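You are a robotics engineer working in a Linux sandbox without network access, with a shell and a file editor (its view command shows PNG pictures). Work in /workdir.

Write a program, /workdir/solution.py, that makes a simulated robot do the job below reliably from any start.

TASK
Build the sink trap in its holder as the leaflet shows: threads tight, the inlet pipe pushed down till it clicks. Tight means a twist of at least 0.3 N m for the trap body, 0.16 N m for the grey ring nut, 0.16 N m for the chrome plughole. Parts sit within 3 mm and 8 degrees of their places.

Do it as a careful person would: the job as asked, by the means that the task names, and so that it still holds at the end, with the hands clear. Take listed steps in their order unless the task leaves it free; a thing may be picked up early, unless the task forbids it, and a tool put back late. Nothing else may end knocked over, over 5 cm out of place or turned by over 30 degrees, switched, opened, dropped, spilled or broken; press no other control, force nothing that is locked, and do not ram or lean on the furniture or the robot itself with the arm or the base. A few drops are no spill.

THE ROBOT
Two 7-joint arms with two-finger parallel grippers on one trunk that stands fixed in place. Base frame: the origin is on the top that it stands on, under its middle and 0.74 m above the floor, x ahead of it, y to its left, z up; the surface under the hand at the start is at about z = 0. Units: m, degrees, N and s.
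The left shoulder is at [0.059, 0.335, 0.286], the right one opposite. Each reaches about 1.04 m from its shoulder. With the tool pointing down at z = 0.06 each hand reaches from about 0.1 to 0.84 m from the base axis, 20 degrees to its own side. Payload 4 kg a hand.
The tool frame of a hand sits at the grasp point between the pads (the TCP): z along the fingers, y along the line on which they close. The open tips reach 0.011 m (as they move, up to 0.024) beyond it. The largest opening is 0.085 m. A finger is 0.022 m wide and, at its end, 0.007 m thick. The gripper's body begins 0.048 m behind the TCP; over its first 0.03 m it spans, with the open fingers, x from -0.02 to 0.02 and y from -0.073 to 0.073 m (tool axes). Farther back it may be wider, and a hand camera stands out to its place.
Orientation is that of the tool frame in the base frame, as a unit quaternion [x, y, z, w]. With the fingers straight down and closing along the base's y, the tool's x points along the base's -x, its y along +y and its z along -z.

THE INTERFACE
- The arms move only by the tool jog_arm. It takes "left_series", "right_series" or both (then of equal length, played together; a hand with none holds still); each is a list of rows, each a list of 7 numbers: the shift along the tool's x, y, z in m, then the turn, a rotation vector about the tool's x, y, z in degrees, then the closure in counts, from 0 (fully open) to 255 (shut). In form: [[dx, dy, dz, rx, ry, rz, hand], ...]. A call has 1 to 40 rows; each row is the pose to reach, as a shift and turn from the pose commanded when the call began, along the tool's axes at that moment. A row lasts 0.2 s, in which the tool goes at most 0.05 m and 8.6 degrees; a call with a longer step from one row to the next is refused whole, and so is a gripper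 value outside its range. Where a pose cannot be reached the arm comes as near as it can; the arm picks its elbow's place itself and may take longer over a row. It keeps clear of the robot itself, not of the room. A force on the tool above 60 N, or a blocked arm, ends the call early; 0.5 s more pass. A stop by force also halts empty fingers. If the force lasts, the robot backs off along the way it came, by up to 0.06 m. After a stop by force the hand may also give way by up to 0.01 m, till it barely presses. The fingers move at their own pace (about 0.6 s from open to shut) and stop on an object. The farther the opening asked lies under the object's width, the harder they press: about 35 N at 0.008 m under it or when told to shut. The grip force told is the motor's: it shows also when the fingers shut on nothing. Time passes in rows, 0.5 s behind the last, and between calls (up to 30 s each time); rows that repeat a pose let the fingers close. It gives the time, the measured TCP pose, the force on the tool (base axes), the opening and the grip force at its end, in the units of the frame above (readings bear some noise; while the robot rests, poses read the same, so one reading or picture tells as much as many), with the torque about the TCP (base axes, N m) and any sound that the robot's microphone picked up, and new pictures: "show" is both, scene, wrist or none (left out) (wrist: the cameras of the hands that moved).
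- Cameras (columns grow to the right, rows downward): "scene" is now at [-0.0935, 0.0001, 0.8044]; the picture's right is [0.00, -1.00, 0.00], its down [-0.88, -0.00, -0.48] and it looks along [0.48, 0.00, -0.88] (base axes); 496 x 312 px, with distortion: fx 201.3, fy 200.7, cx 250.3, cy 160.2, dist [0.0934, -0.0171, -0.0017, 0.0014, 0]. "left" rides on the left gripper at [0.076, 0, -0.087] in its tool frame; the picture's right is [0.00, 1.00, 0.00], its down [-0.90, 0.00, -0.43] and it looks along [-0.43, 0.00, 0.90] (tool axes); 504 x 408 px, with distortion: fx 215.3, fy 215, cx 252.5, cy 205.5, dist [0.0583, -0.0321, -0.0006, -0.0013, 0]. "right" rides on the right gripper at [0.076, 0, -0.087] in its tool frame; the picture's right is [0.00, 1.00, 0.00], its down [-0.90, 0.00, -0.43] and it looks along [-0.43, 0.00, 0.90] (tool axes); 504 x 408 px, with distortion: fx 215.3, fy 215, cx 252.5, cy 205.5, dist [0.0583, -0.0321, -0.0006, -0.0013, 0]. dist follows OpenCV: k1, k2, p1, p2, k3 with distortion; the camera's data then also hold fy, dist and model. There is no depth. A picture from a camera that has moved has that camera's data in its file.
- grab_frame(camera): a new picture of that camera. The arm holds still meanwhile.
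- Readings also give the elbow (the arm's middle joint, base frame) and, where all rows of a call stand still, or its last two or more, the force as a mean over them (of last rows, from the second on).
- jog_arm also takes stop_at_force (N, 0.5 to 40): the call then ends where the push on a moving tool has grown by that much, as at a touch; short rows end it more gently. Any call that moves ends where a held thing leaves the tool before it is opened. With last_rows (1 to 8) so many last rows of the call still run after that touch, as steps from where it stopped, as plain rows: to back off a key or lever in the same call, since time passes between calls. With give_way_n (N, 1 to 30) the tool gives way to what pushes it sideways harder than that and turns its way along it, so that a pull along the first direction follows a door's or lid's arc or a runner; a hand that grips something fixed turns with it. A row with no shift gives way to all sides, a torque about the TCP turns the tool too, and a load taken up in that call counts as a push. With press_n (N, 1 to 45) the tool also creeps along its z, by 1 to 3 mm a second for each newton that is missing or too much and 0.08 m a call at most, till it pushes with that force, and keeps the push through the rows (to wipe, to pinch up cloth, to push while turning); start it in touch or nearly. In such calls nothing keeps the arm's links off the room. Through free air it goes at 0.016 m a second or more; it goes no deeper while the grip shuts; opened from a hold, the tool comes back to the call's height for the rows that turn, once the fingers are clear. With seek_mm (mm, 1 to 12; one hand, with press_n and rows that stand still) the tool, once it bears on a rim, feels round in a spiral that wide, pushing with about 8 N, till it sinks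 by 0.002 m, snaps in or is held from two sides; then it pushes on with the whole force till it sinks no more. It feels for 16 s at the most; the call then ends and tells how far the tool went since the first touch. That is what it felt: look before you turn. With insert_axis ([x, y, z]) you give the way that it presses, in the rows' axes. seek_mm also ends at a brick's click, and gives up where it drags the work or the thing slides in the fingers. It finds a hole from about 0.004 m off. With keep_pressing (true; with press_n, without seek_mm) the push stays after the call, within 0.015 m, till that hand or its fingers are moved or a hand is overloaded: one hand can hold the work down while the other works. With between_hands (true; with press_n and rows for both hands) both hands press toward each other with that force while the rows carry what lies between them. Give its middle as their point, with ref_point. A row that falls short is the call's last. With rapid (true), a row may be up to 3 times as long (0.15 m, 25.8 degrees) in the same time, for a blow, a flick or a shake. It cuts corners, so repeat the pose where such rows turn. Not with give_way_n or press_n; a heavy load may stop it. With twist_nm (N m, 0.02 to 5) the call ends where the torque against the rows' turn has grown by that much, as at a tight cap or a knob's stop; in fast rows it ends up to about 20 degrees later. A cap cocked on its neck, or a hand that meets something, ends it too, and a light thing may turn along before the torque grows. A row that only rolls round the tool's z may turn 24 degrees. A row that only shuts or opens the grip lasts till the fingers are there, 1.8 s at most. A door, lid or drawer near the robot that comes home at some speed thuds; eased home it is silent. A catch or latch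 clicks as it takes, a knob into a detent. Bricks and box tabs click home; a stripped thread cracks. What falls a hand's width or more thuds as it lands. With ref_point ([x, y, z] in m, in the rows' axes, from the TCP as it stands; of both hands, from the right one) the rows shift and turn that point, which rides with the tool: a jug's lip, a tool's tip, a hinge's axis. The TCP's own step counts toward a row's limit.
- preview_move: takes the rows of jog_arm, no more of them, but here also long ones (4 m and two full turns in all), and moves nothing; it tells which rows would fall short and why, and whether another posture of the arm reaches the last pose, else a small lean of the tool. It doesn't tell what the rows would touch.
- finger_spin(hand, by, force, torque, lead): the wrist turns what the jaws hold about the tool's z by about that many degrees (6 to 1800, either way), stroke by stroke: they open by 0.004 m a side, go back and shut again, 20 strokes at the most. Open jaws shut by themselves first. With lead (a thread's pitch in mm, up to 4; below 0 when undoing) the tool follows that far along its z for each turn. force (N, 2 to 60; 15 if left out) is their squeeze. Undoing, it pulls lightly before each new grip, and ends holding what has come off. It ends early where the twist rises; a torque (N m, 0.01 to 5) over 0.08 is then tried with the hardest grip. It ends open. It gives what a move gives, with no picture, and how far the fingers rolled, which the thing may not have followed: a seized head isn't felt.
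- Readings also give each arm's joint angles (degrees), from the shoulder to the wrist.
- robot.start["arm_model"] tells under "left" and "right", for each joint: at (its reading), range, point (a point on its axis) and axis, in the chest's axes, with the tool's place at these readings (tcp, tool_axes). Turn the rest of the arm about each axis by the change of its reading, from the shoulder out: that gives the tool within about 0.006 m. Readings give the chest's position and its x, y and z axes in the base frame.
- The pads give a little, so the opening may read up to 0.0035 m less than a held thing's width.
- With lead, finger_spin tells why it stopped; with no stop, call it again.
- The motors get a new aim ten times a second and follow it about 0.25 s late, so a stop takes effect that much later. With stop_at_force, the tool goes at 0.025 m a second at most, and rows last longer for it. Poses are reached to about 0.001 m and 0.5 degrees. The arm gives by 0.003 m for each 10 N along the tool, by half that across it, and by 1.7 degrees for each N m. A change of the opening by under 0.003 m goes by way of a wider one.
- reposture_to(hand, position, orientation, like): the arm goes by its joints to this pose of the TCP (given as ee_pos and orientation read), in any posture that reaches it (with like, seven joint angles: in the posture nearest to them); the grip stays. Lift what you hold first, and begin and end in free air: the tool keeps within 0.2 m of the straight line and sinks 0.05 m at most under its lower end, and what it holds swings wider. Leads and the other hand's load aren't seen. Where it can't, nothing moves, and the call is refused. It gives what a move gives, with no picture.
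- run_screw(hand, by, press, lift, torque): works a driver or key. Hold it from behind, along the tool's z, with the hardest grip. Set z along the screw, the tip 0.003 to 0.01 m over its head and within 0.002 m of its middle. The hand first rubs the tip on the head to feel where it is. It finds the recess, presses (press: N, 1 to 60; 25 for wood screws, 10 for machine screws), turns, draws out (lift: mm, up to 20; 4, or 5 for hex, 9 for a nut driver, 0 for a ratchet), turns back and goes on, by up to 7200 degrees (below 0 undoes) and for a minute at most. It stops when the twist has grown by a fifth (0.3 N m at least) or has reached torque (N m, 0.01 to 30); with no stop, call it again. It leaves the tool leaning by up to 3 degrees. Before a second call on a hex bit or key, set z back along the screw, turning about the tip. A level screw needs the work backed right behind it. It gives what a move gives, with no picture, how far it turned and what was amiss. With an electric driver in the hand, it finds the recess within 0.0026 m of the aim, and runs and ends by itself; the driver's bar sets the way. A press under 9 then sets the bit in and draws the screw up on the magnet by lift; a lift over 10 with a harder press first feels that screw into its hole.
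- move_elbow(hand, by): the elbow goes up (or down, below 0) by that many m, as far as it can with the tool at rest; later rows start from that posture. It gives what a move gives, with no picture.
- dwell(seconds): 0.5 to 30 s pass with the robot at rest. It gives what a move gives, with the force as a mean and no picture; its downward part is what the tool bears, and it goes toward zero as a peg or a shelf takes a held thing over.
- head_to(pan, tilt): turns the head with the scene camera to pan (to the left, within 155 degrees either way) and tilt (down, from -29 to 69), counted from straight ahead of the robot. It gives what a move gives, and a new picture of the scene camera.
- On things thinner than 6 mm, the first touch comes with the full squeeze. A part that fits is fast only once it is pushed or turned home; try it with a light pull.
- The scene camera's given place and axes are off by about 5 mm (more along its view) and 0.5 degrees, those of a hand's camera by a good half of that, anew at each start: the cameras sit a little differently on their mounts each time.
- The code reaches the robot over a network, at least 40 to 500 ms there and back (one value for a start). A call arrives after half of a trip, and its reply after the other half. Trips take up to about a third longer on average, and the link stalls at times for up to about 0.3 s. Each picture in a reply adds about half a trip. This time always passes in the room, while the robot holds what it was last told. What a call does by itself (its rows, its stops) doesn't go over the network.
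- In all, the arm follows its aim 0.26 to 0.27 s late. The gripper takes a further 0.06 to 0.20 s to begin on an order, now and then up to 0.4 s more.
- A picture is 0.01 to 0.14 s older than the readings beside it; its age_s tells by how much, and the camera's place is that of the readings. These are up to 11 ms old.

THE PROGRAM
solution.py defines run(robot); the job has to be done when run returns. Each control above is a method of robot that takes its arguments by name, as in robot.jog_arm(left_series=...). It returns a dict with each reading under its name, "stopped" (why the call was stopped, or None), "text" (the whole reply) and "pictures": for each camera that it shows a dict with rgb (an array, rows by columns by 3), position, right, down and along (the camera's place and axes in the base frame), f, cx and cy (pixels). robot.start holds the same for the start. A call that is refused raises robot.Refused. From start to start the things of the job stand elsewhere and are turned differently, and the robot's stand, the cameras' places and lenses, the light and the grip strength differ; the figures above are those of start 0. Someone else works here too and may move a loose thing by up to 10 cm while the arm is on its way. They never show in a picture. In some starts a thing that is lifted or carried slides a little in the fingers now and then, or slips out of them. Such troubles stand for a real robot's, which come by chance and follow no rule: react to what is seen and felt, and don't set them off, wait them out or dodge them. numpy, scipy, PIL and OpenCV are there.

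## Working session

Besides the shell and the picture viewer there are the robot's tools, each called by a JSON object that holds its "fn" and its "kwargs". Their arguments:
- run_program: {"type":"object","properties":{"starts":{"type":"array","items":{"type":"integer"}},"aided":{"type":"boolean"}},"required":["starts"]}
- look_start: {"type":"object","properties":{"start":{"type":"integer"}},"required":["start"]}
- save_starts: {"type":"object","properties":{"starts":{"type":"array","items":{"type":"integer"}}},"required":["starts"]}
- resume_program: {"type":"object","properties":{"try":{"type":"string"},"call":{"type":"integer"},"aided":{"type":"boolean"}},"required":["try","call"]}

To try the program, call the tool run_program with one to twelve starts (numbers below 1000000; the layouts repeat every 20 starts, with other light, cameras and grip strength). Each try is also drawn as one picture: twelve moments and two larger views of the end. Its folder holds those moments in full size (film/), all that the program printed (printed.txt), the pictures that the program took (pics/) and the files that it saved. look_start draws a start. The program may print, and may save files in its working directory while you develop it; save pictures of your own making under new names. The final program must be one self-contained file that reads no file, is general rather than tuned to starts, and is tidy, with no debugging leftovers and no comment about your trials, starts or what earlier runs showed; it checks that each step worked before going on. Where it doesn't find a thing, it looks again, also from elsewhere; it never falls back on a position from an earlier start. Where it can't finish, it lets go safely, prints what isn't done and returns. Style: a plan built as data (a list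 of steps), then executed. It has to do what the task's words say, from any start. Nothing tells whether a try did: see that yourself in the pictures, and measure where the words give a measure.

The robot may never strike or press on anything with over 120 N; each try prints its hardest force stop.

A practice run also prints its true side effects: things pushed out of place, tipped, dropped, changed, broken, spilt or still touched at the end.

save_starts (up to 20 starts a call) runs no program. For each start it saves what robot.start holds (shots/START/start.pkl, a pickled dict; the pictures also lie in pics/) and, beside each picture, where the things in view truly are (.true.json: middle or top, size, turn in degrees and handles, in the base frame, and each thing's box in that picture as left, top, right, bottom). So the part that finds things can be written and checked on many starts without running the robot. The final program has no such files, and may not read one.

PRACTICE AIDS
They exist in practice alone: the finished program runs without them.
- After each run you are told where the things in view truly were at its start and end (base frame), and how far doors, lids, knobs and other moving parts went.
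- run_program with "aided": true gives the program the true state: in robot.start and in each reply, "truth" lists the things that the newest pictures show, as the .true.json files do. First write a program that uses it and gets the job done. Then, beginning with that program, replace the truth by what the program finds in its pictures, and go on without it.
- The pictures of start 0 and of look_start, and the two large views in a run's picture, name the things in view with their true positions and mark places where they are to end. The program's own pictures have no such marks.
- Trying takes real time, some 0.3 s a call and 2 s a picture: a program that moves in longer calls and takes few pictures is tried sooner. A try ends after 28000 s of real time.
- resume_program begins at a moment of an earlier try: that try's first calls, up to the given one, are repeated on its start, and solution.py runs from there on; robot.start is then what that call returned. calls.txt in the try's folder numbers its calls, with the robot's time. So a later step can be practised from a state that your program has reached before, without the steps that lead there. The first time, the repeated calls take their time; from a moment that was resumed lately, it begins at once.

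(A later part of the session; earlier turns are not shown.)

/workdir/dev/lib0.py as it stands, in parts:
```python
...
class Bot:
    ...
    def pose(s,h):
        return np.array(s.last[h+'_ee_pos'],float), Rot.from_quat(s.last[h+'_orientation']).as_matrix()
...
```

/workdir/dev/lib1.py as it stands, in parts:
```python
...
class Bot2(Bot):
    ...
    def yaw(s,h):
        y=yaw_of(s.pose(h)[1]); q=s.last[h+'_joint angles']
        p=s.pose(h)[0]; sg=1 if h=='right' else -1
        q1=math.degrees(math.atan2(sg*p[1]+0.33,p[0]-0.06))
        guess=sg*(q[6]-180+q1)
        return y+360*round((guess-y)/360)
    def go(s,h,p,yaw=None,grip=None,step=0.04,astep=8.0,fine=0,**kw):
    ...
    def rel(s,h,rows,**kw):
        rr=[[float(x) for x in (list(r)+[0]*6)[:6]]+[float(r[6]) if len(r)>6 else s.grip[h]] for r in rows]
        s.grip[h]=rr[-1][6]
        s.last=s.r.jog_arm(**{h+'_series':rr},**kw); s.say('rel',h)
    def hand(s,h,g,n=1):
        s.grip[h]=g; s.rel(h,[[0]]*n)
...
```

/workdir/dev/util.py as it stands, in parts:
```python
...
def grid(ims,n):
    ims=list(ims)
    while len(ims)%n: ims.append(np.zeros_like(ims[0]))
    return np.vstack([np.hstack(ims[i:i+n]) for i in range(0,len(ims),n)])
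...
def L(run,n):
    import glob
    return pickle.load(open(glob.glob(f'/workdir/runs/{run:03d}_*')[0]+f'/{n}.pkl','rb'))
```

View /tmp/a.png

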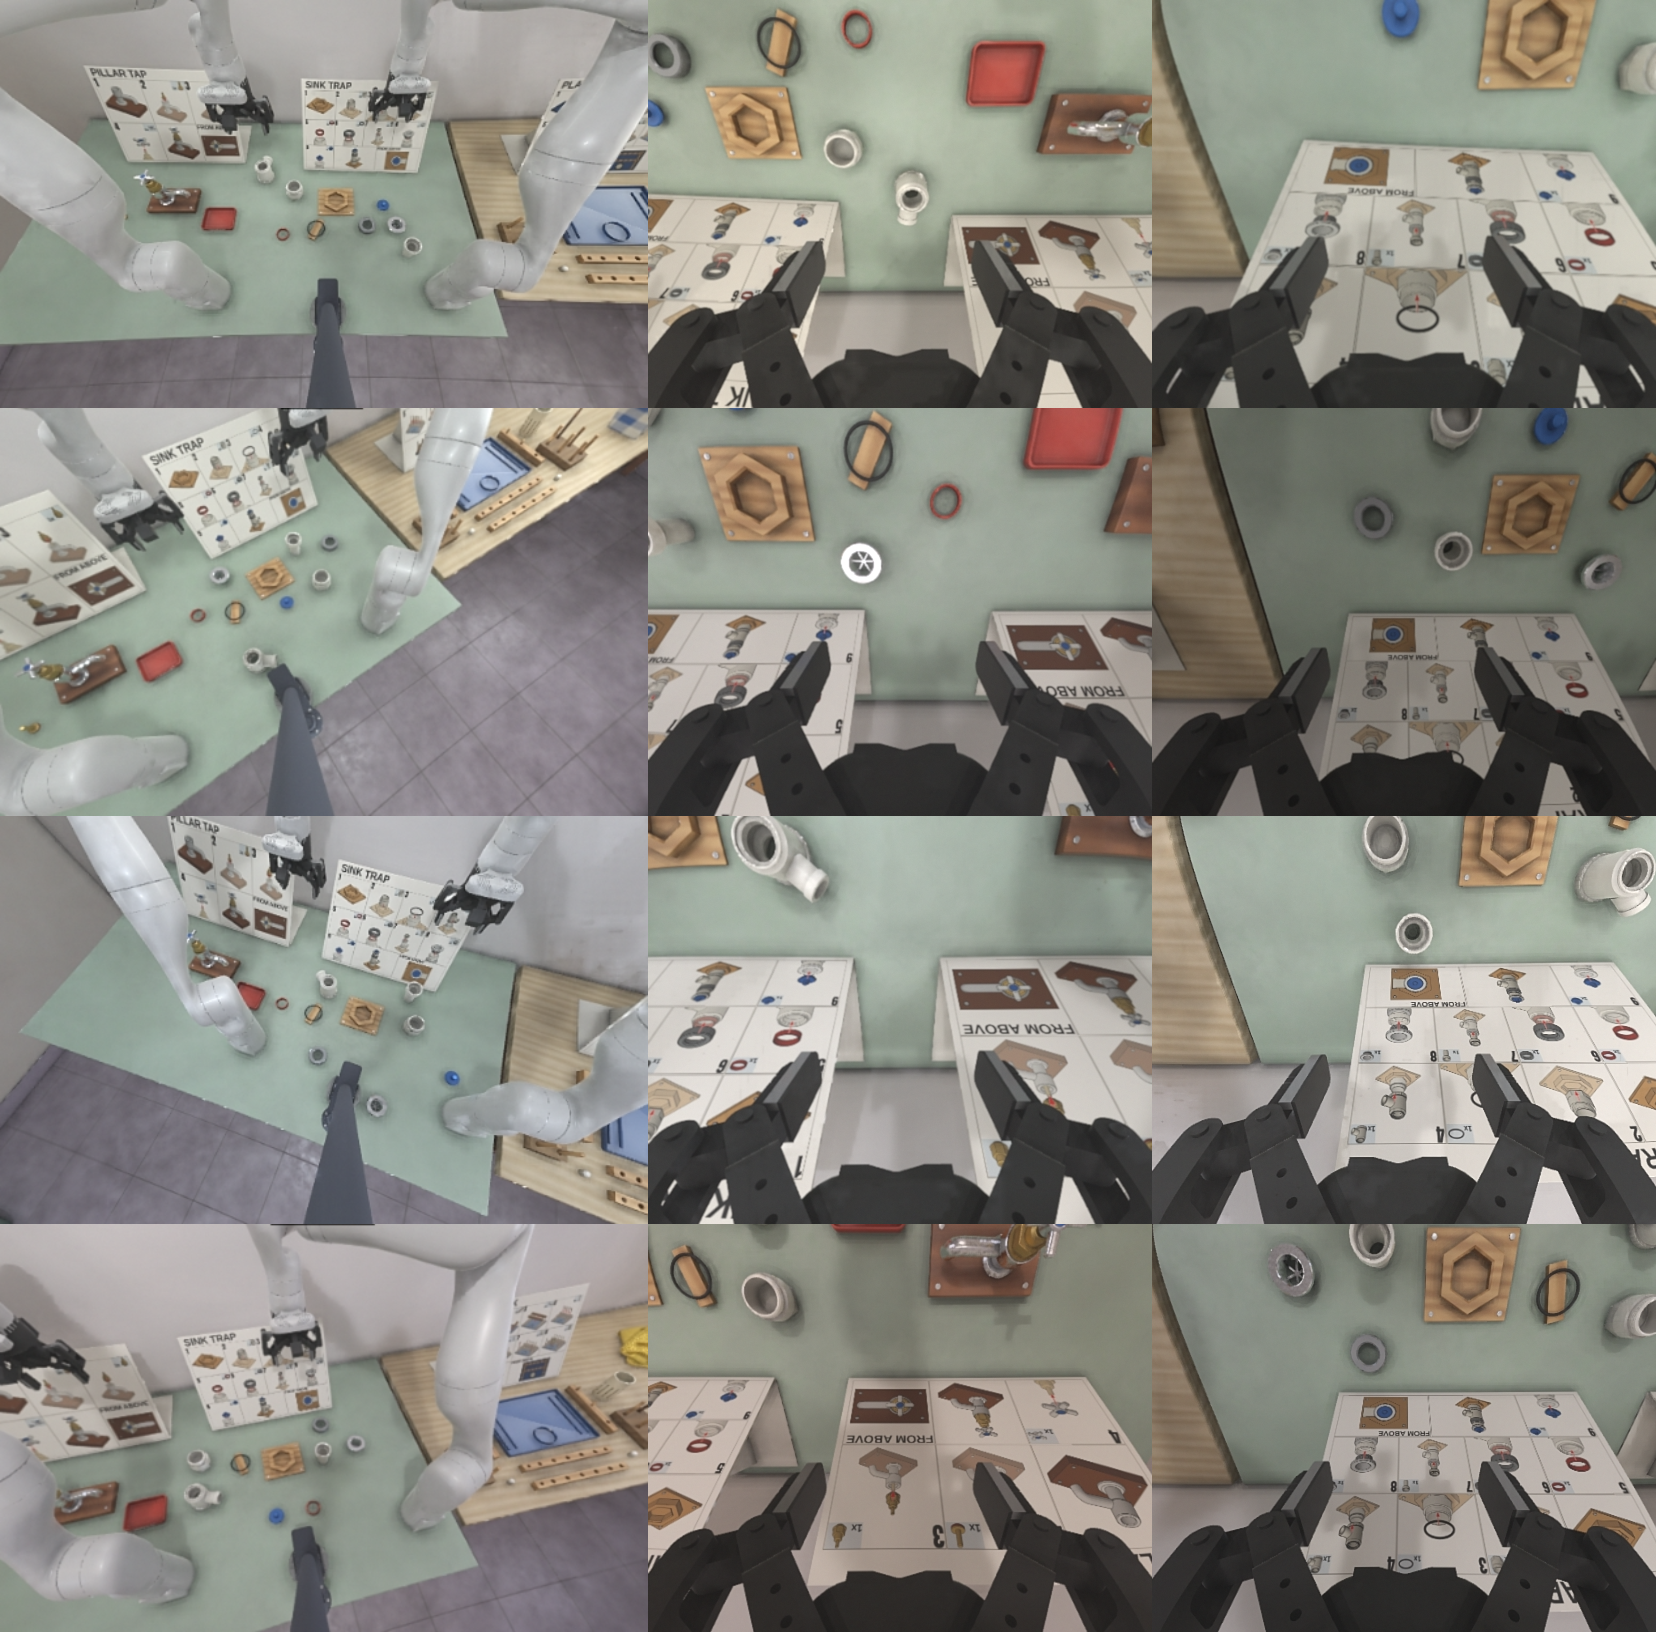

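```bash
cd /workdir && python - <<'E'
import cv2,pickle,numpy as np,sys
sys.path.insert(0,'dev')
from util import *
names=['trap_bottom','black_sealing_ring','trap_body','red_seal','grey_ring_nut','inlet_pipe','chrome_plughole','blue_stopper']
ims=[L(5,n+'_pre')['pic']['rgb'][:,:,::-1] for n in names]
ims2=[L(5,n+'_held')['pic']['rgb'][:,:,::-1] for n in names]
cv2.imwrite('/tmp/a.png',grid(ims,4))
cv2.imwrite('/tmp/b.png',grid(ims2,4))
for n in names: print(n,L(5,n+'_pre')['last']['right_ee_pos'],L(5,n+'_pre')['last']['left_ee_pos'])
E
```

```text
Traceback (most recent call last):
  File "<stdin>", line 5, in <module>
  File "/workdir/dev/util.py", line 35, in L
    return pickle.load(open(glob.glob(f'/workdir/runs/{run:03d}_*')[0]+f'/{n}.pkl','rb'))
                       ~~~~^^^^^^^^^^^^^^^^^^^^^^^^^^^^^^^^^^^^^^^^^^^^^^^^^^^^^^^^^^^^^
FileNotFoundError: [Errno 2] No such file or directory: '/workdir/runs/005_start0/inlet_pipe_pre.pkl'
```

View /tmp/a.png

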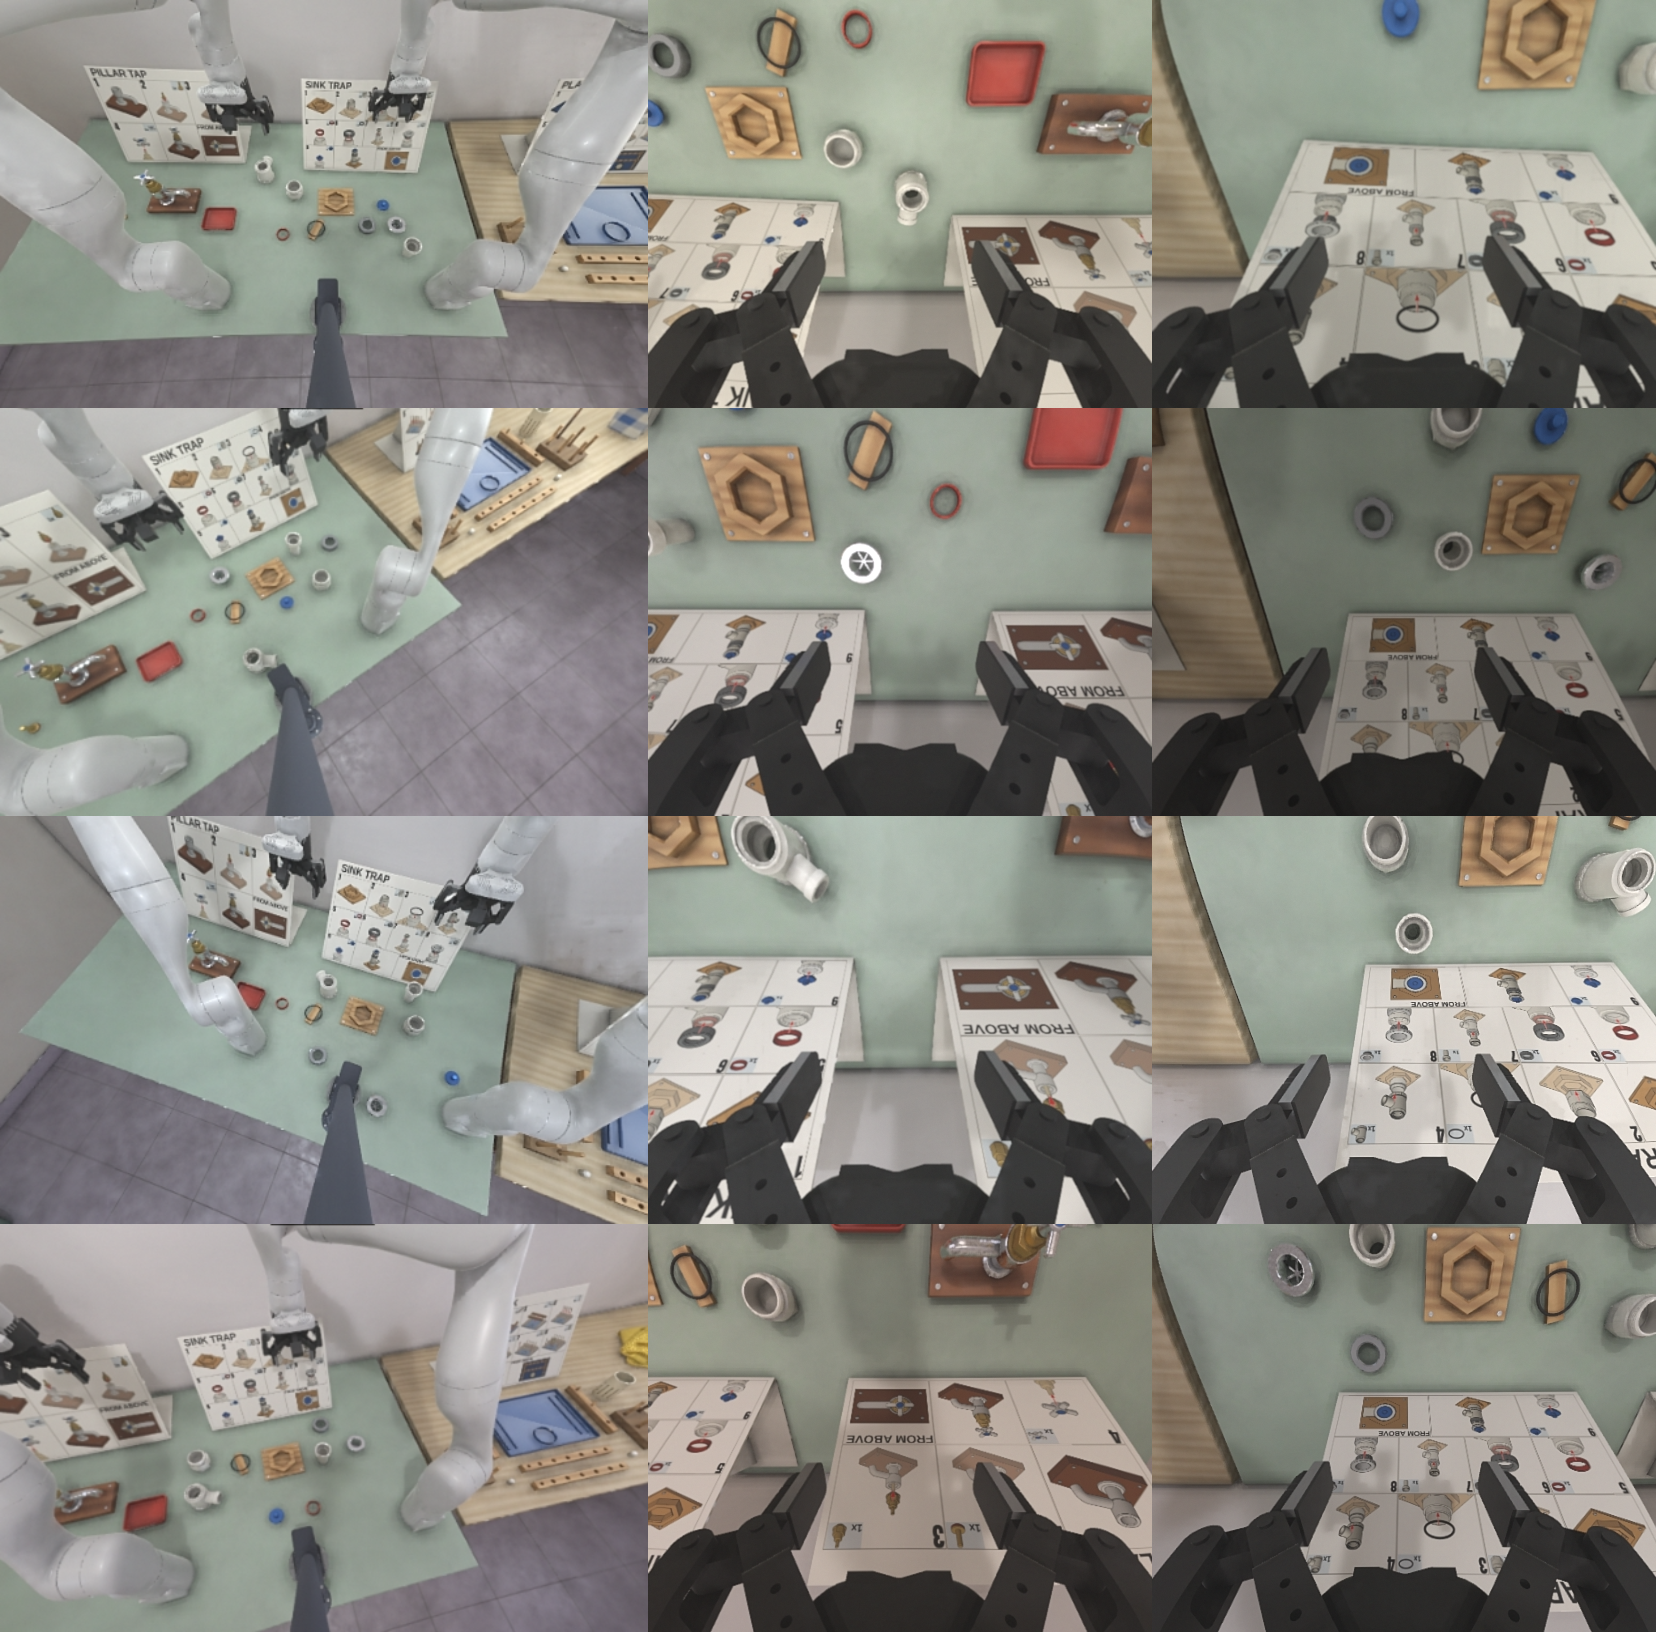

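View /tmp/b.png

```text
The path /tmp/b.png does not exist. Please provide a valid path.
```

```bash
cd /workdir && python - <<'E'
import cv2,pickle,numpy as np,sys
sys.path.insert(0,'dev')
from util import *
names=['trap_bottom','black_sealing_ring','trap_body','red_seal','grey_ring_nut','chrome_plughole','blue_stopper']
ims=[L(5,n+'_pre')['pic']['rgb'][:,:,::-1] for n in names]+[L(4,'holder_top')['pic']['rgb'][:,:,::-1]]
ims2=[L(5,n+'_held')['pic']['rgb'][:,:,::-1] for n in names]+[L(4,'inlet_pipe_top')['pic']['rgb'][:,:,::-1]]
cv2.imwrite('/tmp/a.png',grid(ims,4))
cv2.imwrite('/tmp/b.png',grid(ims2,4))
for n in names: print(n,L(5,n+'_pre')['last']['right_ee_pos'],L(5,n+'_pre')['last']['left_ee_pos'])
E
```

```text
trap_bottom [0.3628, -0.1085, 0.1824] [0.4013, 0.115, 0.045]
black_sealing_ring [0.3628, -0.1083, 0.1823] [0.2606, 0.0384, 0.0265]
trap_body [0.3628, -0.1083, 0.1823] [0.4882, 0.2234, 0.0708]
red_seal [0.3628, -0.1083, 0.1823] [0.2431, 0.146, 0.0274]
grey_ring_nut [0.2729, -0.1318, 0.0235] [0.3655, 0.0503, 0.1824]
chrome_plughole [0.2677, -0.2251, 0.0366] [0.3656, 0.0503, 0.1825]
blue_stopper [0.3496, -0.1921, 0.0419] [0.3656, 0.0503, 0.1824]
```

View /tmp/a.png

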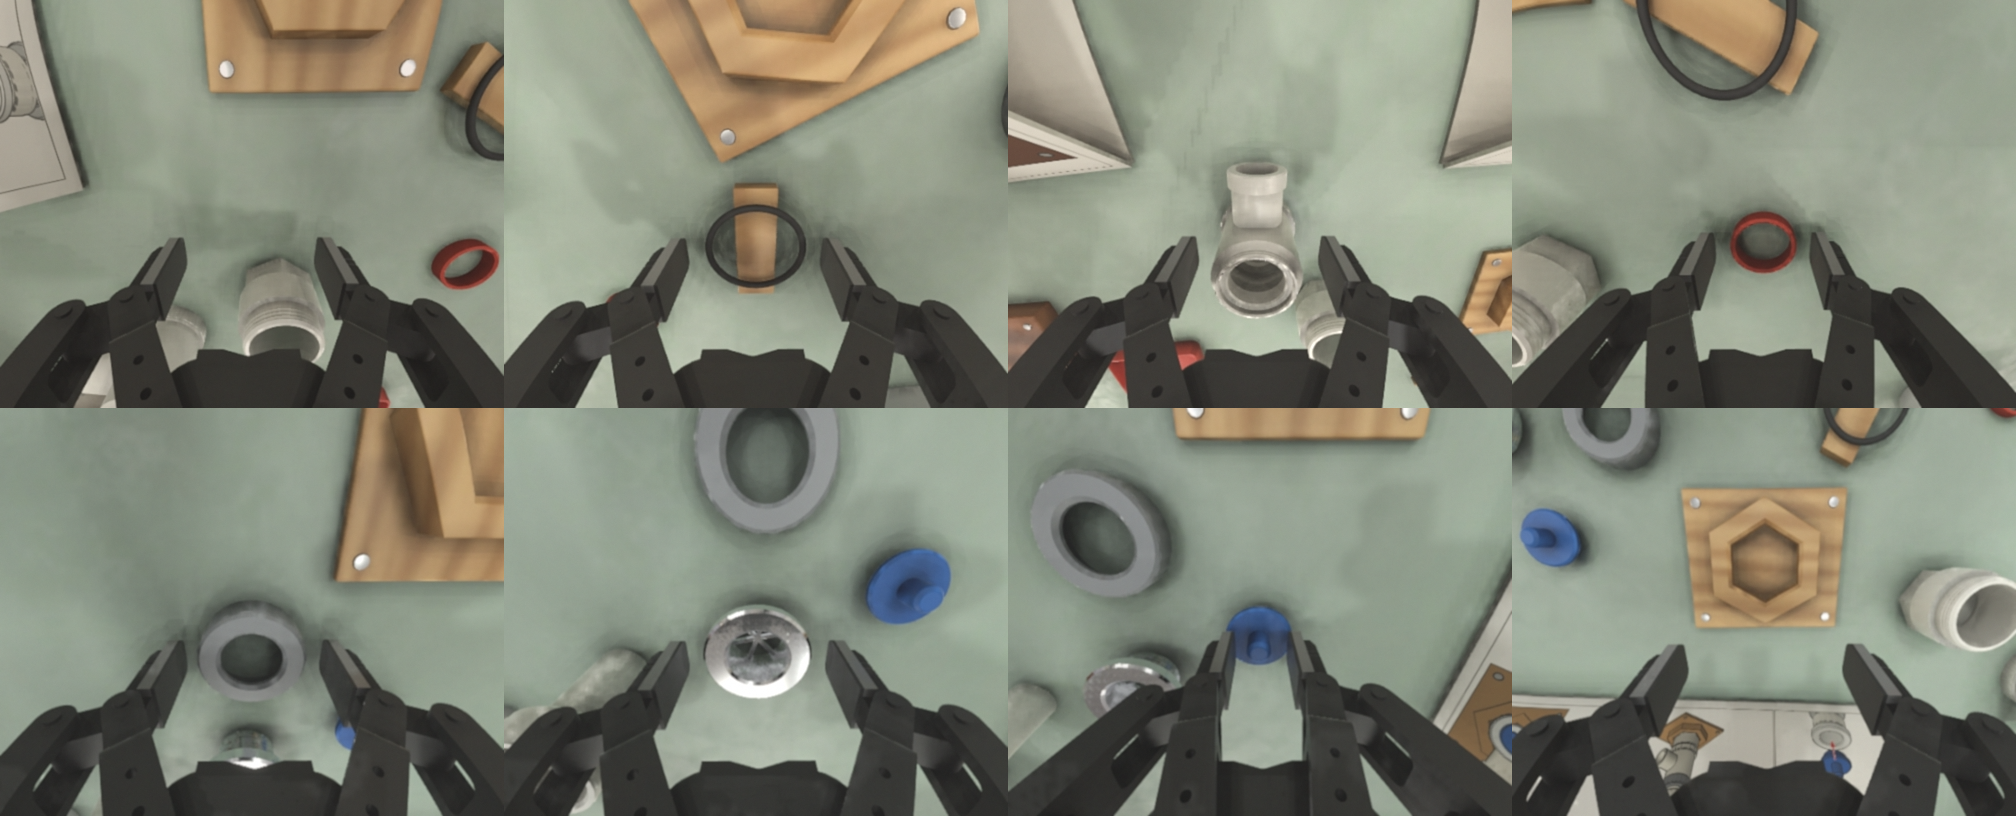

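View /tmp/b.png

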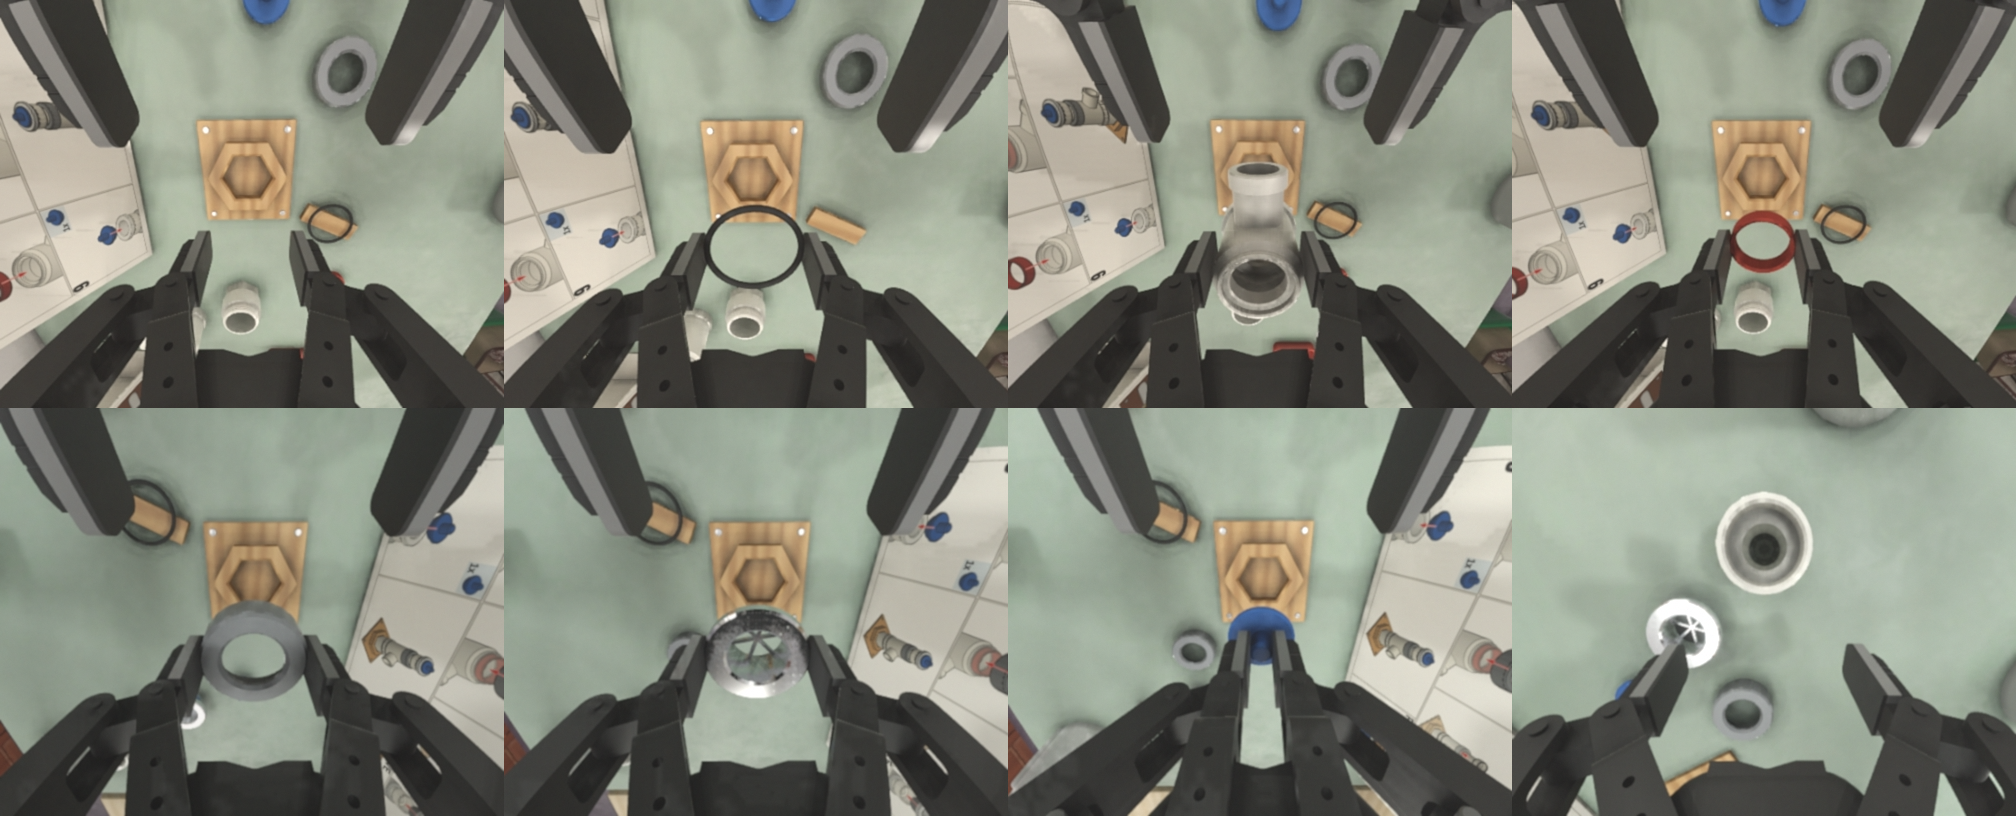

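```bash
cd /workdir && ls runs/019_start0/pics | head -20; ls runs/019_start0/pics | wc -l; cat runs/019_start0/pics/$(ls runs/019_start0/pics | grep -v true | grep json | head -1); echo; head -c 1500 runs/019_start0/calls.txt; python - <<'E'
import pickle,numpy as np
st=pickle.load(open('shots/0/start.pkl','rb'))
print(st.keys())
for h in ('left','right'):
    m=st['arm_model'][h]
    for k in m: print(h,k,np.round(m[k],4).tolist())
print(st['text'])
for s in range(20):
    st=pickle.load(open(f'shots/{s}/start.pkl','rb'))
    print(s,st['left_joint angles'],st['right_joint angles'],[round(st['pictures'][c]['f'],1) for c in ('scene','left','right')],st['pictures']['left']['rgb'].shape)
E
df -h /workdir | tail -1; python -c "import torch" ; python -c "import numba"; which gcc
```

```text
330_right.json
330_right.png
336_left.json
336_left.png
339_right.json
339_right.png
340_left.json
340_left.png
341_right.json
341_right.png
342_scene.json
342_scene.png
344_right.json
344_right.png
359_right.json
359_right.png
16
{"position": [0.4454, -0.0353, 0.2647], "right": [-0.0754, -0.9972, -0.0003], "down": [-0.8981, 0.0678, 0.4346], "along": [-0.4334, 0.033, -0.9006], "f": 215.3, "cx": 252.5, "cy": 205.5, "fy": 215.0, "dist": [0.0583, -0.0321, -0.0006, -0.0013, 0], "model": "radial", "age_s": 0.043}
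1 4.9 s jog_arm
2 8.3 s jog_arm
3 10.8 s jog_arm
4 12.5 s jog_arm
5 15.8 s jog_arm
6 17.4 s jog_arm
7 18.8 s jog_arm
8 19.1 s grab_frame
9 20.3 s jog_arm
10 22.1 s jog_arm
11 23.4 s jog_arm
12 25.2 s jog_arm
13 26.2 s jog_arm
14 26.5 s grab_frame
15 26.9 s grab_frame
16 29.0 s jog_arm
17 29.2 s grab_frame
18 29.6 s grab_frame
19 31.2 s jog_arm
20 32.6 s jog_arm
21 32.9 s grab_frame
22 33.4 s grab_frame
23 35.4 s jog_arm
24 36.9 s jog_arm
25 37.1 s grab_frame
26 38.3 s jog_arm
27 40.1 s jog_arm
28 41.6 s jog_arm
29 44.1 s jog_arm
30 45.3 s jog_arm
31 45.6 s grab_frame
32 46.0 s grab_frame
33 46.5 s grab_frame
34 48.4 s jog_arm
35 48.6 s grab_frame
36 49.0 s grab_frame
37 50.8 s jog_arm
38 52.0 s jog_arm
39 52.3 s grab_frame
40 52.7 s grab_frame
41 53.2 s grab_frame
42 56.4 s jog_arm
43 57.4 s jog_arm
44 57.7 s grab_frame
45 59.1 s jog_arm
46 60.9 s jog_arm
47 62.3 s jog_arm
48 65.2 s jog_arm
49 66.2 s jog_arm
50 67.7 s jog_arm
51 69.0 s jog_arm
52 69.2 s grab_frame
53 69.7 s grab_frame
54 72.3 s jog_arm
55 72.6 s grab_frame
56 74.9 s jog_arm
57 79.8 s jog_arm
58 81.0 s jog_arm
59 82.5 s jog_arm
60 87.9 s jog_arm
61 88.1 s grab_frame
62 89.4 s jog_arm
63 94.5 s jog_arm
64 95.9 s jog_arm
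65 97.3 s jog_arm
66 102.8 s jog_arm
67 102.9 s grab_frame
68 105.2 s jog_arm
69 110.3 s jog_arm
70 111.6 s jog_arm
71 113.2 s jog_arm
72 118.7 s jog_arm
73 118.8 s grab_frame
74 120.6 s jog_arm
75 125.6 s jog_arm
76 126.7 s jog_arm
77 128.3 s jog_arm
78 133.9 s jog_arm
79 134.1 s grab_frame
80 dict_keys(['stopped', 'text', 'time', 'left_ee_pos', 'left_orientation', 'left_contact_force', 'left_torque', 'left_finger_gap', 'left_finger_force', 'left_joint angles', 'left_elbow', 'right_ee_pos', 'right_orientation', 'right_contact_force', 'right_torque', 'right_finger_gap', 'right_finger_force', 'right_joint angles', 'right_elbow', 'chest position', 'chest axes', 'head pan, tilt', 'pictures', 'arm_model'])
left at [-5.48, 12.04, -30.35, 96.3, 6.32, 73.36, 153.84]
left range [[-175.0, 175.0], [-126.0, 126.0], [-175.0, 175.0], [2.0, 145.0], [-175.0, 175.0], [-117.0, 117.0], [-175.0, 175.0]]
left point [[0.06, 0.33, -0.1283], [0.0595, 0.3354, 0.0], [0.1026, 0.3459, 0.2058], [0.1437, 0.3443, 0.4122], [0.3203, 0.2505, 0.3532], [0.4114, 0.2057, 0.3229], [0.4113, 0.2055, 0.1554]]
left axis [[0.0, 0.0, -1.0], [-0.0955, 0.9954, 0.0], [0.2077, 0.0199, 0.978], [0.4096, 0.9062, -0.1055], [0.8601, -0.4221, -0.2863], [0.4406, 0.8977, 0.0001], [0.0001, 0.0, -1.0]]
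/dev/vda        252G  1.6G   80G   2% /Traceback (most recent call last):
  File "<stdin>", line 6, in <module>
    return _wrapfunc(a, 'round', decimals=decimals, out=out)
    return _wrapit(obj, method, *args, **kwds)
    result = getattr(arr, method)(*args, **kwds)
numpy._core._exceptions._UFuncOutputCastingError: Cannot cast ufunc 'multiply' output from dtype('float64') to dtype('bool') with casting rule 'same_kind'
Traceback (most recent call last):
  File "<string>", line 1, in <module>
    import torch
ModuleNotFoundError: No module named 'torch'
Traceback (most recent call last):
  File "<string>", line 1, in <module>
    import numba
ModuleNotFoundError: No module named 'numba'
which: no gcc in (/usr/local/sbin:/usr/local/bin:/usr/sbin:/usr/bin:/sbin:/bin)
```

```bash
cd /workdir && python - <<'E'
import pickle,numpy as np
st=pickle.load(open('shots/0/start.pkl','rb'))
print(st['arm_model'])
print(st['text'])
for s in range(20):
    st=pickle.load(open(f'shots/{s}/start.pkl','rb'))
    print(s,st['left_joint angles'],st['right_joint angles'],[round(st['pictures'][c]['f'],1) for c in ('scene','left','right')],st['pictures']['left']['rgb'].shape)
E
tail -30 runs/019_start0/printed.txt
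```

```text
{'left': {'at': [-5.48, 12.04, -30.35, 96.3, 6.32, 73.36, 153.84], 'range': [[-175.0, 175.0], [-126.0, 126.0], [-175.0, 175.0], [2.0, 145.0], [-175.0, 175.0], [-117.0, 117.0], [-175.0, 175.0]], 'point': [[0.06, 0.33, -0.1283], [0.0595, 0.3354, 0.0], [0.1026, 0.3459, 0.2058], [0.1437, 0.3443, 0.4122], [0.3203, 0.2505, 0.3532], [0.4114, 0.2057, 0.3229], [0.4113, 0.2055, 0.1554]], 'axis': [[0.0, 0.0, -1.0], [-0.0955, 0.9954, 0.0], [0.2077, 0.0199, 0.978], [0.4096, 0.9062, -0.1055], [0.8601, -0.4221, -0.2863], [0.4406, 0.8977, 0.0001], [0.0001, 0.0, -1.0]], 'slides': [False, False, False, False, False, False, False], 'tcp': [0.4113, 0.2055, 0.0134], 'tool_axes': [[-1.0, -0.0004, -0.0001], [-0.0004, 1.0, 0.0], [0.0001, 0.0, -1.0]]}, 'right': {'at': [-11.51, 32.71, -47.44, 84.96, 24.59, 73.06, 141.43], 'range': [[-175.0, 175.0], [-126.0, 126.0], [-175.0, 175.0], [2.0, 145.0], [-175.0, 175.0], [-117.0, 117.0], [-175.0, 175.0]], 'point': [[0.06, -0.33, -0.1283], [0.0589, -0.3353, 0.0], [0.169, -0.3642, 0.1771], [0.2774, -0.3819, 0.3566], [0.4304, -0.2526, 0.2987], [0.5096, -0.1892, 0.268], [0.5097, -0.189, 0.1005]], 'axis': [[0.0, 0.0, 1.0], [0.1996, 0.9799, 0.0], [-0.5295, 0.1078, -0.8415], [-0.4724, 0.7864, 0.398], [-0.7485, -0.5964, 0.2901], [-0.6232, 0.782, -0.0002], [-0.0012, -0.0007, 1.0]], 'slides': [False, False, False, False, False, False, False], 'tcp': [0.5098, -0.1889, -0.0415], 'tool_axes': [[-1.0, 0.0003, -0.0012], [0.0003, 1.0, 0.0007], [0.0012, 0.0007, -1.0]]}}
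time: 0.0
left_ee_pos: [0.4114, 0.2057, 0.2991]
left_orientation: [0.0, 1.0, 0.0, 0.0]
left_contact_force: [0.2, 0.6, 0.6]
left_torque: [-0.02, 0.01, -0.04]
left_finger_gap: 0.085
left_finger_force: 0.1
left_joint angles: [-5.5, 12.0, -30.4, 96.3, 6.3, 73.4, 153.8]
left_elbow: [0.1441, 0.346, 0.698]
right_ee_pos: [0.5098, -0.1886, 0.2442]
right_orientation: [0.0, 1.0, 0.0, 0.001]
right_contact_force: [-0.6, -0.7, 0.9]
right_torque: [-0.01, -0.03, 0.03]
right_finger_gap: 0.0854
right_finger_force: 0.2
right_joint angles: [-11.5, 32.7, -47.4, 85.0, 24.6, 73.1, 141.4]
right_elbow: [0.276, -0.3823, 0.6431]
chest position: [0.0001, -0.0, 0.2858]
chest axes: [[1.0, 0.0004, 0.0], [-0.0004, 1.0, 0.0], [0.0, 0.0, 1.0]]
head pan, tilt: [0.1, 61.6]
0 [-5.5, 12.0, -30.4, 96.3, 6.3, 73.4, 153.8] [-11.5, 32.7, -47.4, 85.0, 24.6, 73.1, 141.4] [201.3, 215.3, 215.3] (408, 504, 3)
1 [-29.0, 43.0, -72.1, 84.7, 41.0, 82.0, 135.8] [-3.6, 19.3, -40.9, 85.2, 12.6, 80.2, 142.1] [185.7, 215.3, 215.3] (408, 504, 3)
2 [-42.9, 31.0, -75.8, 92.0, 30.4, 81.0, 144.1] [0.0, 21.9, -38.5, 89.0, 13.9, 74.0, 139.6] [252.9, 215.3, 215.3] (408, 504, 3)
3 [18.4, 28.5, -25.0, 83.6, 12.3, 70.6, 135.1] [-51.5, 41.4, -93.0, 97.3, 41.4, 86.5, 134.4] [209.4, 215.3, 215.3] (408, 504, 3)
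4 [-18.3, 22.1, -42.4, 84.4, 15.0, 79.3, 155.3] [0.5, 22.6, -39.4, 87.5, 14.6, 75.2, 138.5] [181.6, 215.3, 215.3] (408, 504, 3)
5 [24.6, 10.5, -15.5, 88.9, 2.8, 81.0, 139.7] [113.9, -32.4, 69.0, 104.2, 30.1, 88.7, 130.9] [229.4, 215.3, 215.3] (408, 504, 3)
6 [-33.3, 28.4, -60.3, 95.6, 25.8, 71.2, 147.4] [-6.5, 20.0, -44.0, 88.4, 14.1, 77.3, 141.2] [217.4, 215.3, 215.3] (408, 504, 3)
7 [-30.4, 26.4, -59.3, 88.4, 23.0, 78.4, 149.0] [-5.6, 19.3, -44.0, 82.9, 13.4, 83.1, 141.6] [190.1, 215.3, 215.3] (408, 504, 3)
8 [-43.9, 35.4, -78.1, 97.3, 35.5, 77.1, 139.3] [2.8, 22.2, -36.7, 86.5, 13.5, 75.8, 139.3] [196.1, 215.3, 215.3] (408, 504, 3)
9 [-4.0, 19.4, -37.1, 96.3, 12.4, 68.5, 143.9] [-9.0, 20.1, -45.4, 92.0, 14.7, 74.1, 141.2] [196.0, 215.3, 215.3] (408, 504, 3)
10 [117.7, -34.7, 67.9, 101.9, 31.9, 92.3, 127.5] [10.4, 23.4, -30.1, 82.7, 11.8, 77.1, 138.9] [186.6, 215.3, 215.3] (408, 504, 3)
11 [8.0, 19.3, 34.5, 85.9, -11.0, 78.3, -152.7] [24.0, 24.0, -14.1, 79.3, 5.8, 77.4, 141.8] [211.4, 215.3, 215.3] (408, 504, 3)
12 [3.2, 15.3, -27.6, 86.7, 7.1, 79.8, 148.7] [-4.2, 20.3, -40.0, 92.6, 13.5, 72.0, 141.8] [197.0, 215.3, 215.3] (408, 504, 3)
13 [8.1, 24.0, -31.8, 87.6, 13.0, 72.1, 138.3] [-37.2, 31.5, -76.6, 82.7, 30.6, 89.2, 142.4] [192.0, 215.3, 215.3] (408, 504, 3)
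14 [-26.2, 40.2, -72.1, 87.8, 38.6, 80.3, 131.4] [-24.0, 31.8, -60.1, 87.0, 28.0, 77.3, 141.5] [238.3, 215.3, 215.3] (408, 504, 3)
15 [22.5, 39.0, 64.7, 79.0, -35.0, 83.3, -139.1] [32.4, 15.4, -12.5, 83.0, 3.4, 82.0, 135.1] [241.1, 215.3, 215.3] (408, 504, 3)
16 [-29.3, 30.2, -59.1, 94.1, 27.1, 71.3, 144.7] [-5.6, 20.4, -43.4, 88.5, 14.2, 76.8, 140.7] [254.0, 215.3, 215.3] (408, 504, 3)
17 [-9.2, 13.9, -36.5, 96.9, 8.7, 71.9, 150.7] [-18.3, 30.3, -54.7, 81.8, 24.7, 80.4, 143.3] [243.6, 215.3, 215.3] (408, 504, 3)
18 [15.3, 34.8, -26.2, 57.5, 14.6, 90.5, 142.8] [36.4, 25.0, 66.3, 90.9, -23.2, 79.3, -147.7] [233.3, 215.3, 215.3] (408, 504, 3)
19 [3.6, 19.6, -31.0, 90.6, 10.4, 72.7, 143.7] [116.9, -30.4, 72.2, 101.0, 28.8, 89.2, 132.2] [251.2, 215.3, 215.3] (408, 504, 3)
go r t515.3 p[0.3674, -0.0293, 0.1807] yaw-69.5 tilt[0. 0.] F[-0.6, 0.6, 0.7] T[0.05, 0.01, 0.03] g0.0705/0.0 J[21, 28, -33, 100, 18, 57, 49]
move l t516.5 p[0.3663, 0.0601, 0.1601] yaw269.1 tilt[  0.  -55.4] F[-1.4, -0.1, -0.7] T[-0.03, 0.0, 0.03] g0.085/0.0 J[-6, 51, 0, 133, -85, 75, 4]
move l t517.7 p[0.3676, 0.0407, 0.1466] yaw279.0 tilt[ -0.  -57.3] F[-0.3, -0.4, -0.4] T[-0.02, -0.01, -0.03] g0.085/0.0 J[-8, 65, -5, 128, -86, 82, 13]
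move l t519.2 p[0.3667, 0.04, 0.1467] yaw264.3 tilt[  0.  -57.2] F[0.3, 0.8, -0.4] T[-0.02, 0.03, 0.02] g0.0704/0.1 J[-8, 65, -5, 129, -86, 82, 14]
move l t523.1 p[0.3672, -0.0246, 0.1466] yaw277.5 tilt[ -0.1 -57.3] F[-0.6, -0.4, -0.7] T[0.01, 0.0, 0.01] g0.0704/0.1 J[0, 66, -10, 128, -97, 80, 14]
rel l t524.9 p[0.3673, -0.0242, 0.1469] yaw278.1 tilt[ -0.  -57.3] F[0.5, 0.9, 1.1] T[-0.03, -0.03, -0.02] g0.0488/29.5 J[0, 66, -10, 128, -97, 80, 14]
   TRUTH chrome plughole [0.367, -0.03, 0.158] yaw -82.0 tilt 0 [0.144, 0.171] {}
   TRUTH inlet pipe [0.368, -0.03, 0.123] yaw 41.0 tilt 0 [0.087, 0.159] {}
   TRUTH trap bottom [0.368, -0.03, 0.032] yaw 27.0 tilt 0 [0.006, 0.058] {}
rel l t528.1 p[0.3666, -0.024, 0.1467] yaw279.0 tilt[  2.9 -57.2] F[-0.4, 0.3, 3.9] T[0.0, 0.17, -0.02] g0.0488/29.1 J[0, 67, -11, 130, -100, 81, 18]
   TRUTH chrome plughole [0.367, -0.03, 0.158] yaw -79.0 tilt 0 [0.144, 0.171] {}
   TRUTH inlet pipe [0.367, -0.03, 0.123] yaw 44.0 tilt 0 [0.086, 0.159] {}
   TRUTH trap bottom [0.367, -0.03, 0.032] yaw 30.0 tilt 0 [0.006, 0.058] {}
rel r t530.4 p[0.3672, -0.0293, 0.1809] yaw-69.6 tilt[-0.2 -0. ] F[-0.9, -0.3, 0.4] T[-0.01, 0.06, 0.06] g0.0581/31.3 J[21, 28, -33, 100, 18, 58, 49]
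-72.9 [0.0, 0.03, 0.06] [-1.6, 0.8, 3.8] [-0.02, 0.14, -0.07] [0.4, 0.6, 3.2] 279.5
-75.9 [-0.03, -0.01, 0.0] [-0.8, 0.2, 2.1] [-0.04, 0.11, -0.03] [0.7, 1.3, 3.6] 277.8
-78.9 [-0.01, -0.01, 0.0] [-0.1, -0.9, 3.1] [-0.06, 0.17, 0.02] [0.4, 0.2, 3.8] 279.0
-81.6 [0.0, 0.01, 0.03] [0.6, -1.4, 2.4] [-0.03, 0.15, -0.06] [0.9, 0.4, 3.0] 277.3
-84.6 [0.01, 0.05, 0.14] [-0.6, -0.5, 2.3] [-0.03, 0.09, -0.13] [1.1, 0.9, 2.9] 277.3
-87.6 [0.0, 0.02, 0.11] [-1.3, -0.8, 3.0] [-0.02, 0.17, -0.13] [0.4, 0.5, 3.5] 275.4
-90.5 [-0.03, -0.02, 0.15] [-2.0, -0.3, 3.0] [-0.01, 0.2, -0.14] [1.4, 0.3, 4.2] 275.4
-93.4 [0.0, -0.02, 0.21] [-0.4, 0.0, 2.6] [-0.01, 0.08, -0.2] [1.0, 0.1, 2.7] 275.4
-96.3 [0.03, 0.01, 0.22] [-0.4, -1.2, 2.1] [-0.05, 0.04, -0.25] [0.7, 0.8, 3.3] 277.6
-99.2 [0.04, 0.01, 0.17] [-0.2, -0.9, -0.6] [-0.05, 0.14, -0.18] [-1.1, 0.8, 2.8] 275.0
-102.3 [0.01, -0.02, 0.21] [0.5, 0.3, 0.6] [-0.02, 0.13, -0.2] [-0.7, 0.4, 3.2] 275.0
-105.3 [0.04, 0.0, 0.24] [0.6, -0.8, 0.3] [-0.01, 0.11, -0.27] [0.7, 0.9, 2.8] 273.1
-107.8 [0.03, -0.03, 0.53] [0.1, -0.8, 0.5] [-0.04, -0.01, -0.48] [0.3, 0.8, 3.5] 268.9
   TRUTH chrome plughole [0.367, -0.03, 0.157] yaw -118.0 tilt 0 [0.144, 0.171] {}
   TRUTH inlet pipe [0.367, -0.03, 0.123] yaw 43.0 tilt 0 [0.086, 0.159] {}
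   TRUTH trap bottom [0.368, -0.03, 0.032] yaw 29.0 tilt 0 [0.006, 0.058] {}
```

```bash
cd /workdir && cat > dev/e15.py <<'E'
def run(robot):
    b=Bot2(robot,robot.start); h='right'; b.quiet=True
    b.go(h,[0.36,-0.1,0.2],-90)
    def show(tag):
        p,R=b.pose(h); print(tag,((p-[0.36,-0.1,0.2])*1000).round(1),np.degrees([R[0,2],R[1,2]]).round(2),round(b.yaw(h),2))
    show('start')
    for k in range(5): b.rel(h,[[0]]); show('zero')
    for k in range(6):
        b.rel(h,[[0,0,0.01],[0,0,0.02]]); show('down')
        b.rel(h,[[0,0,-0.01],[0,0,-0.02]]); show('up  ')
    for k in range(6):
        b.rel(h,[[0,0,0.002]]); show('down2')
    for k in range(6):
        b.rel(h,[[0.0003,0,0]]); show('x.3')
    for k in range(4):
        b.rel(h,[[0,0,0.01]],stop_at_force=5); show('guard')
    for k in range(4):
        b.rel(h,[[0,0,-0.01]]+[[0,0,-0.01]]*4); show('up+rest')
    for k in range(3):
        b.rel(h,[[0,0,0,0,0,12*i] for i in range(1,8)]); show('roll')
        b.rel(h,[[0,0,0,0,0,-12*i] for i in range(1,8)]); show('back')
    for k in range(3):
        b.hand(h,100); show('grip')
        b.hand(h,50); show('grip')
E
cat dev/lib0.py dev/kin.py dev/lib1.py dev/e15.py > solution.py
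```

```text
(no output)
```

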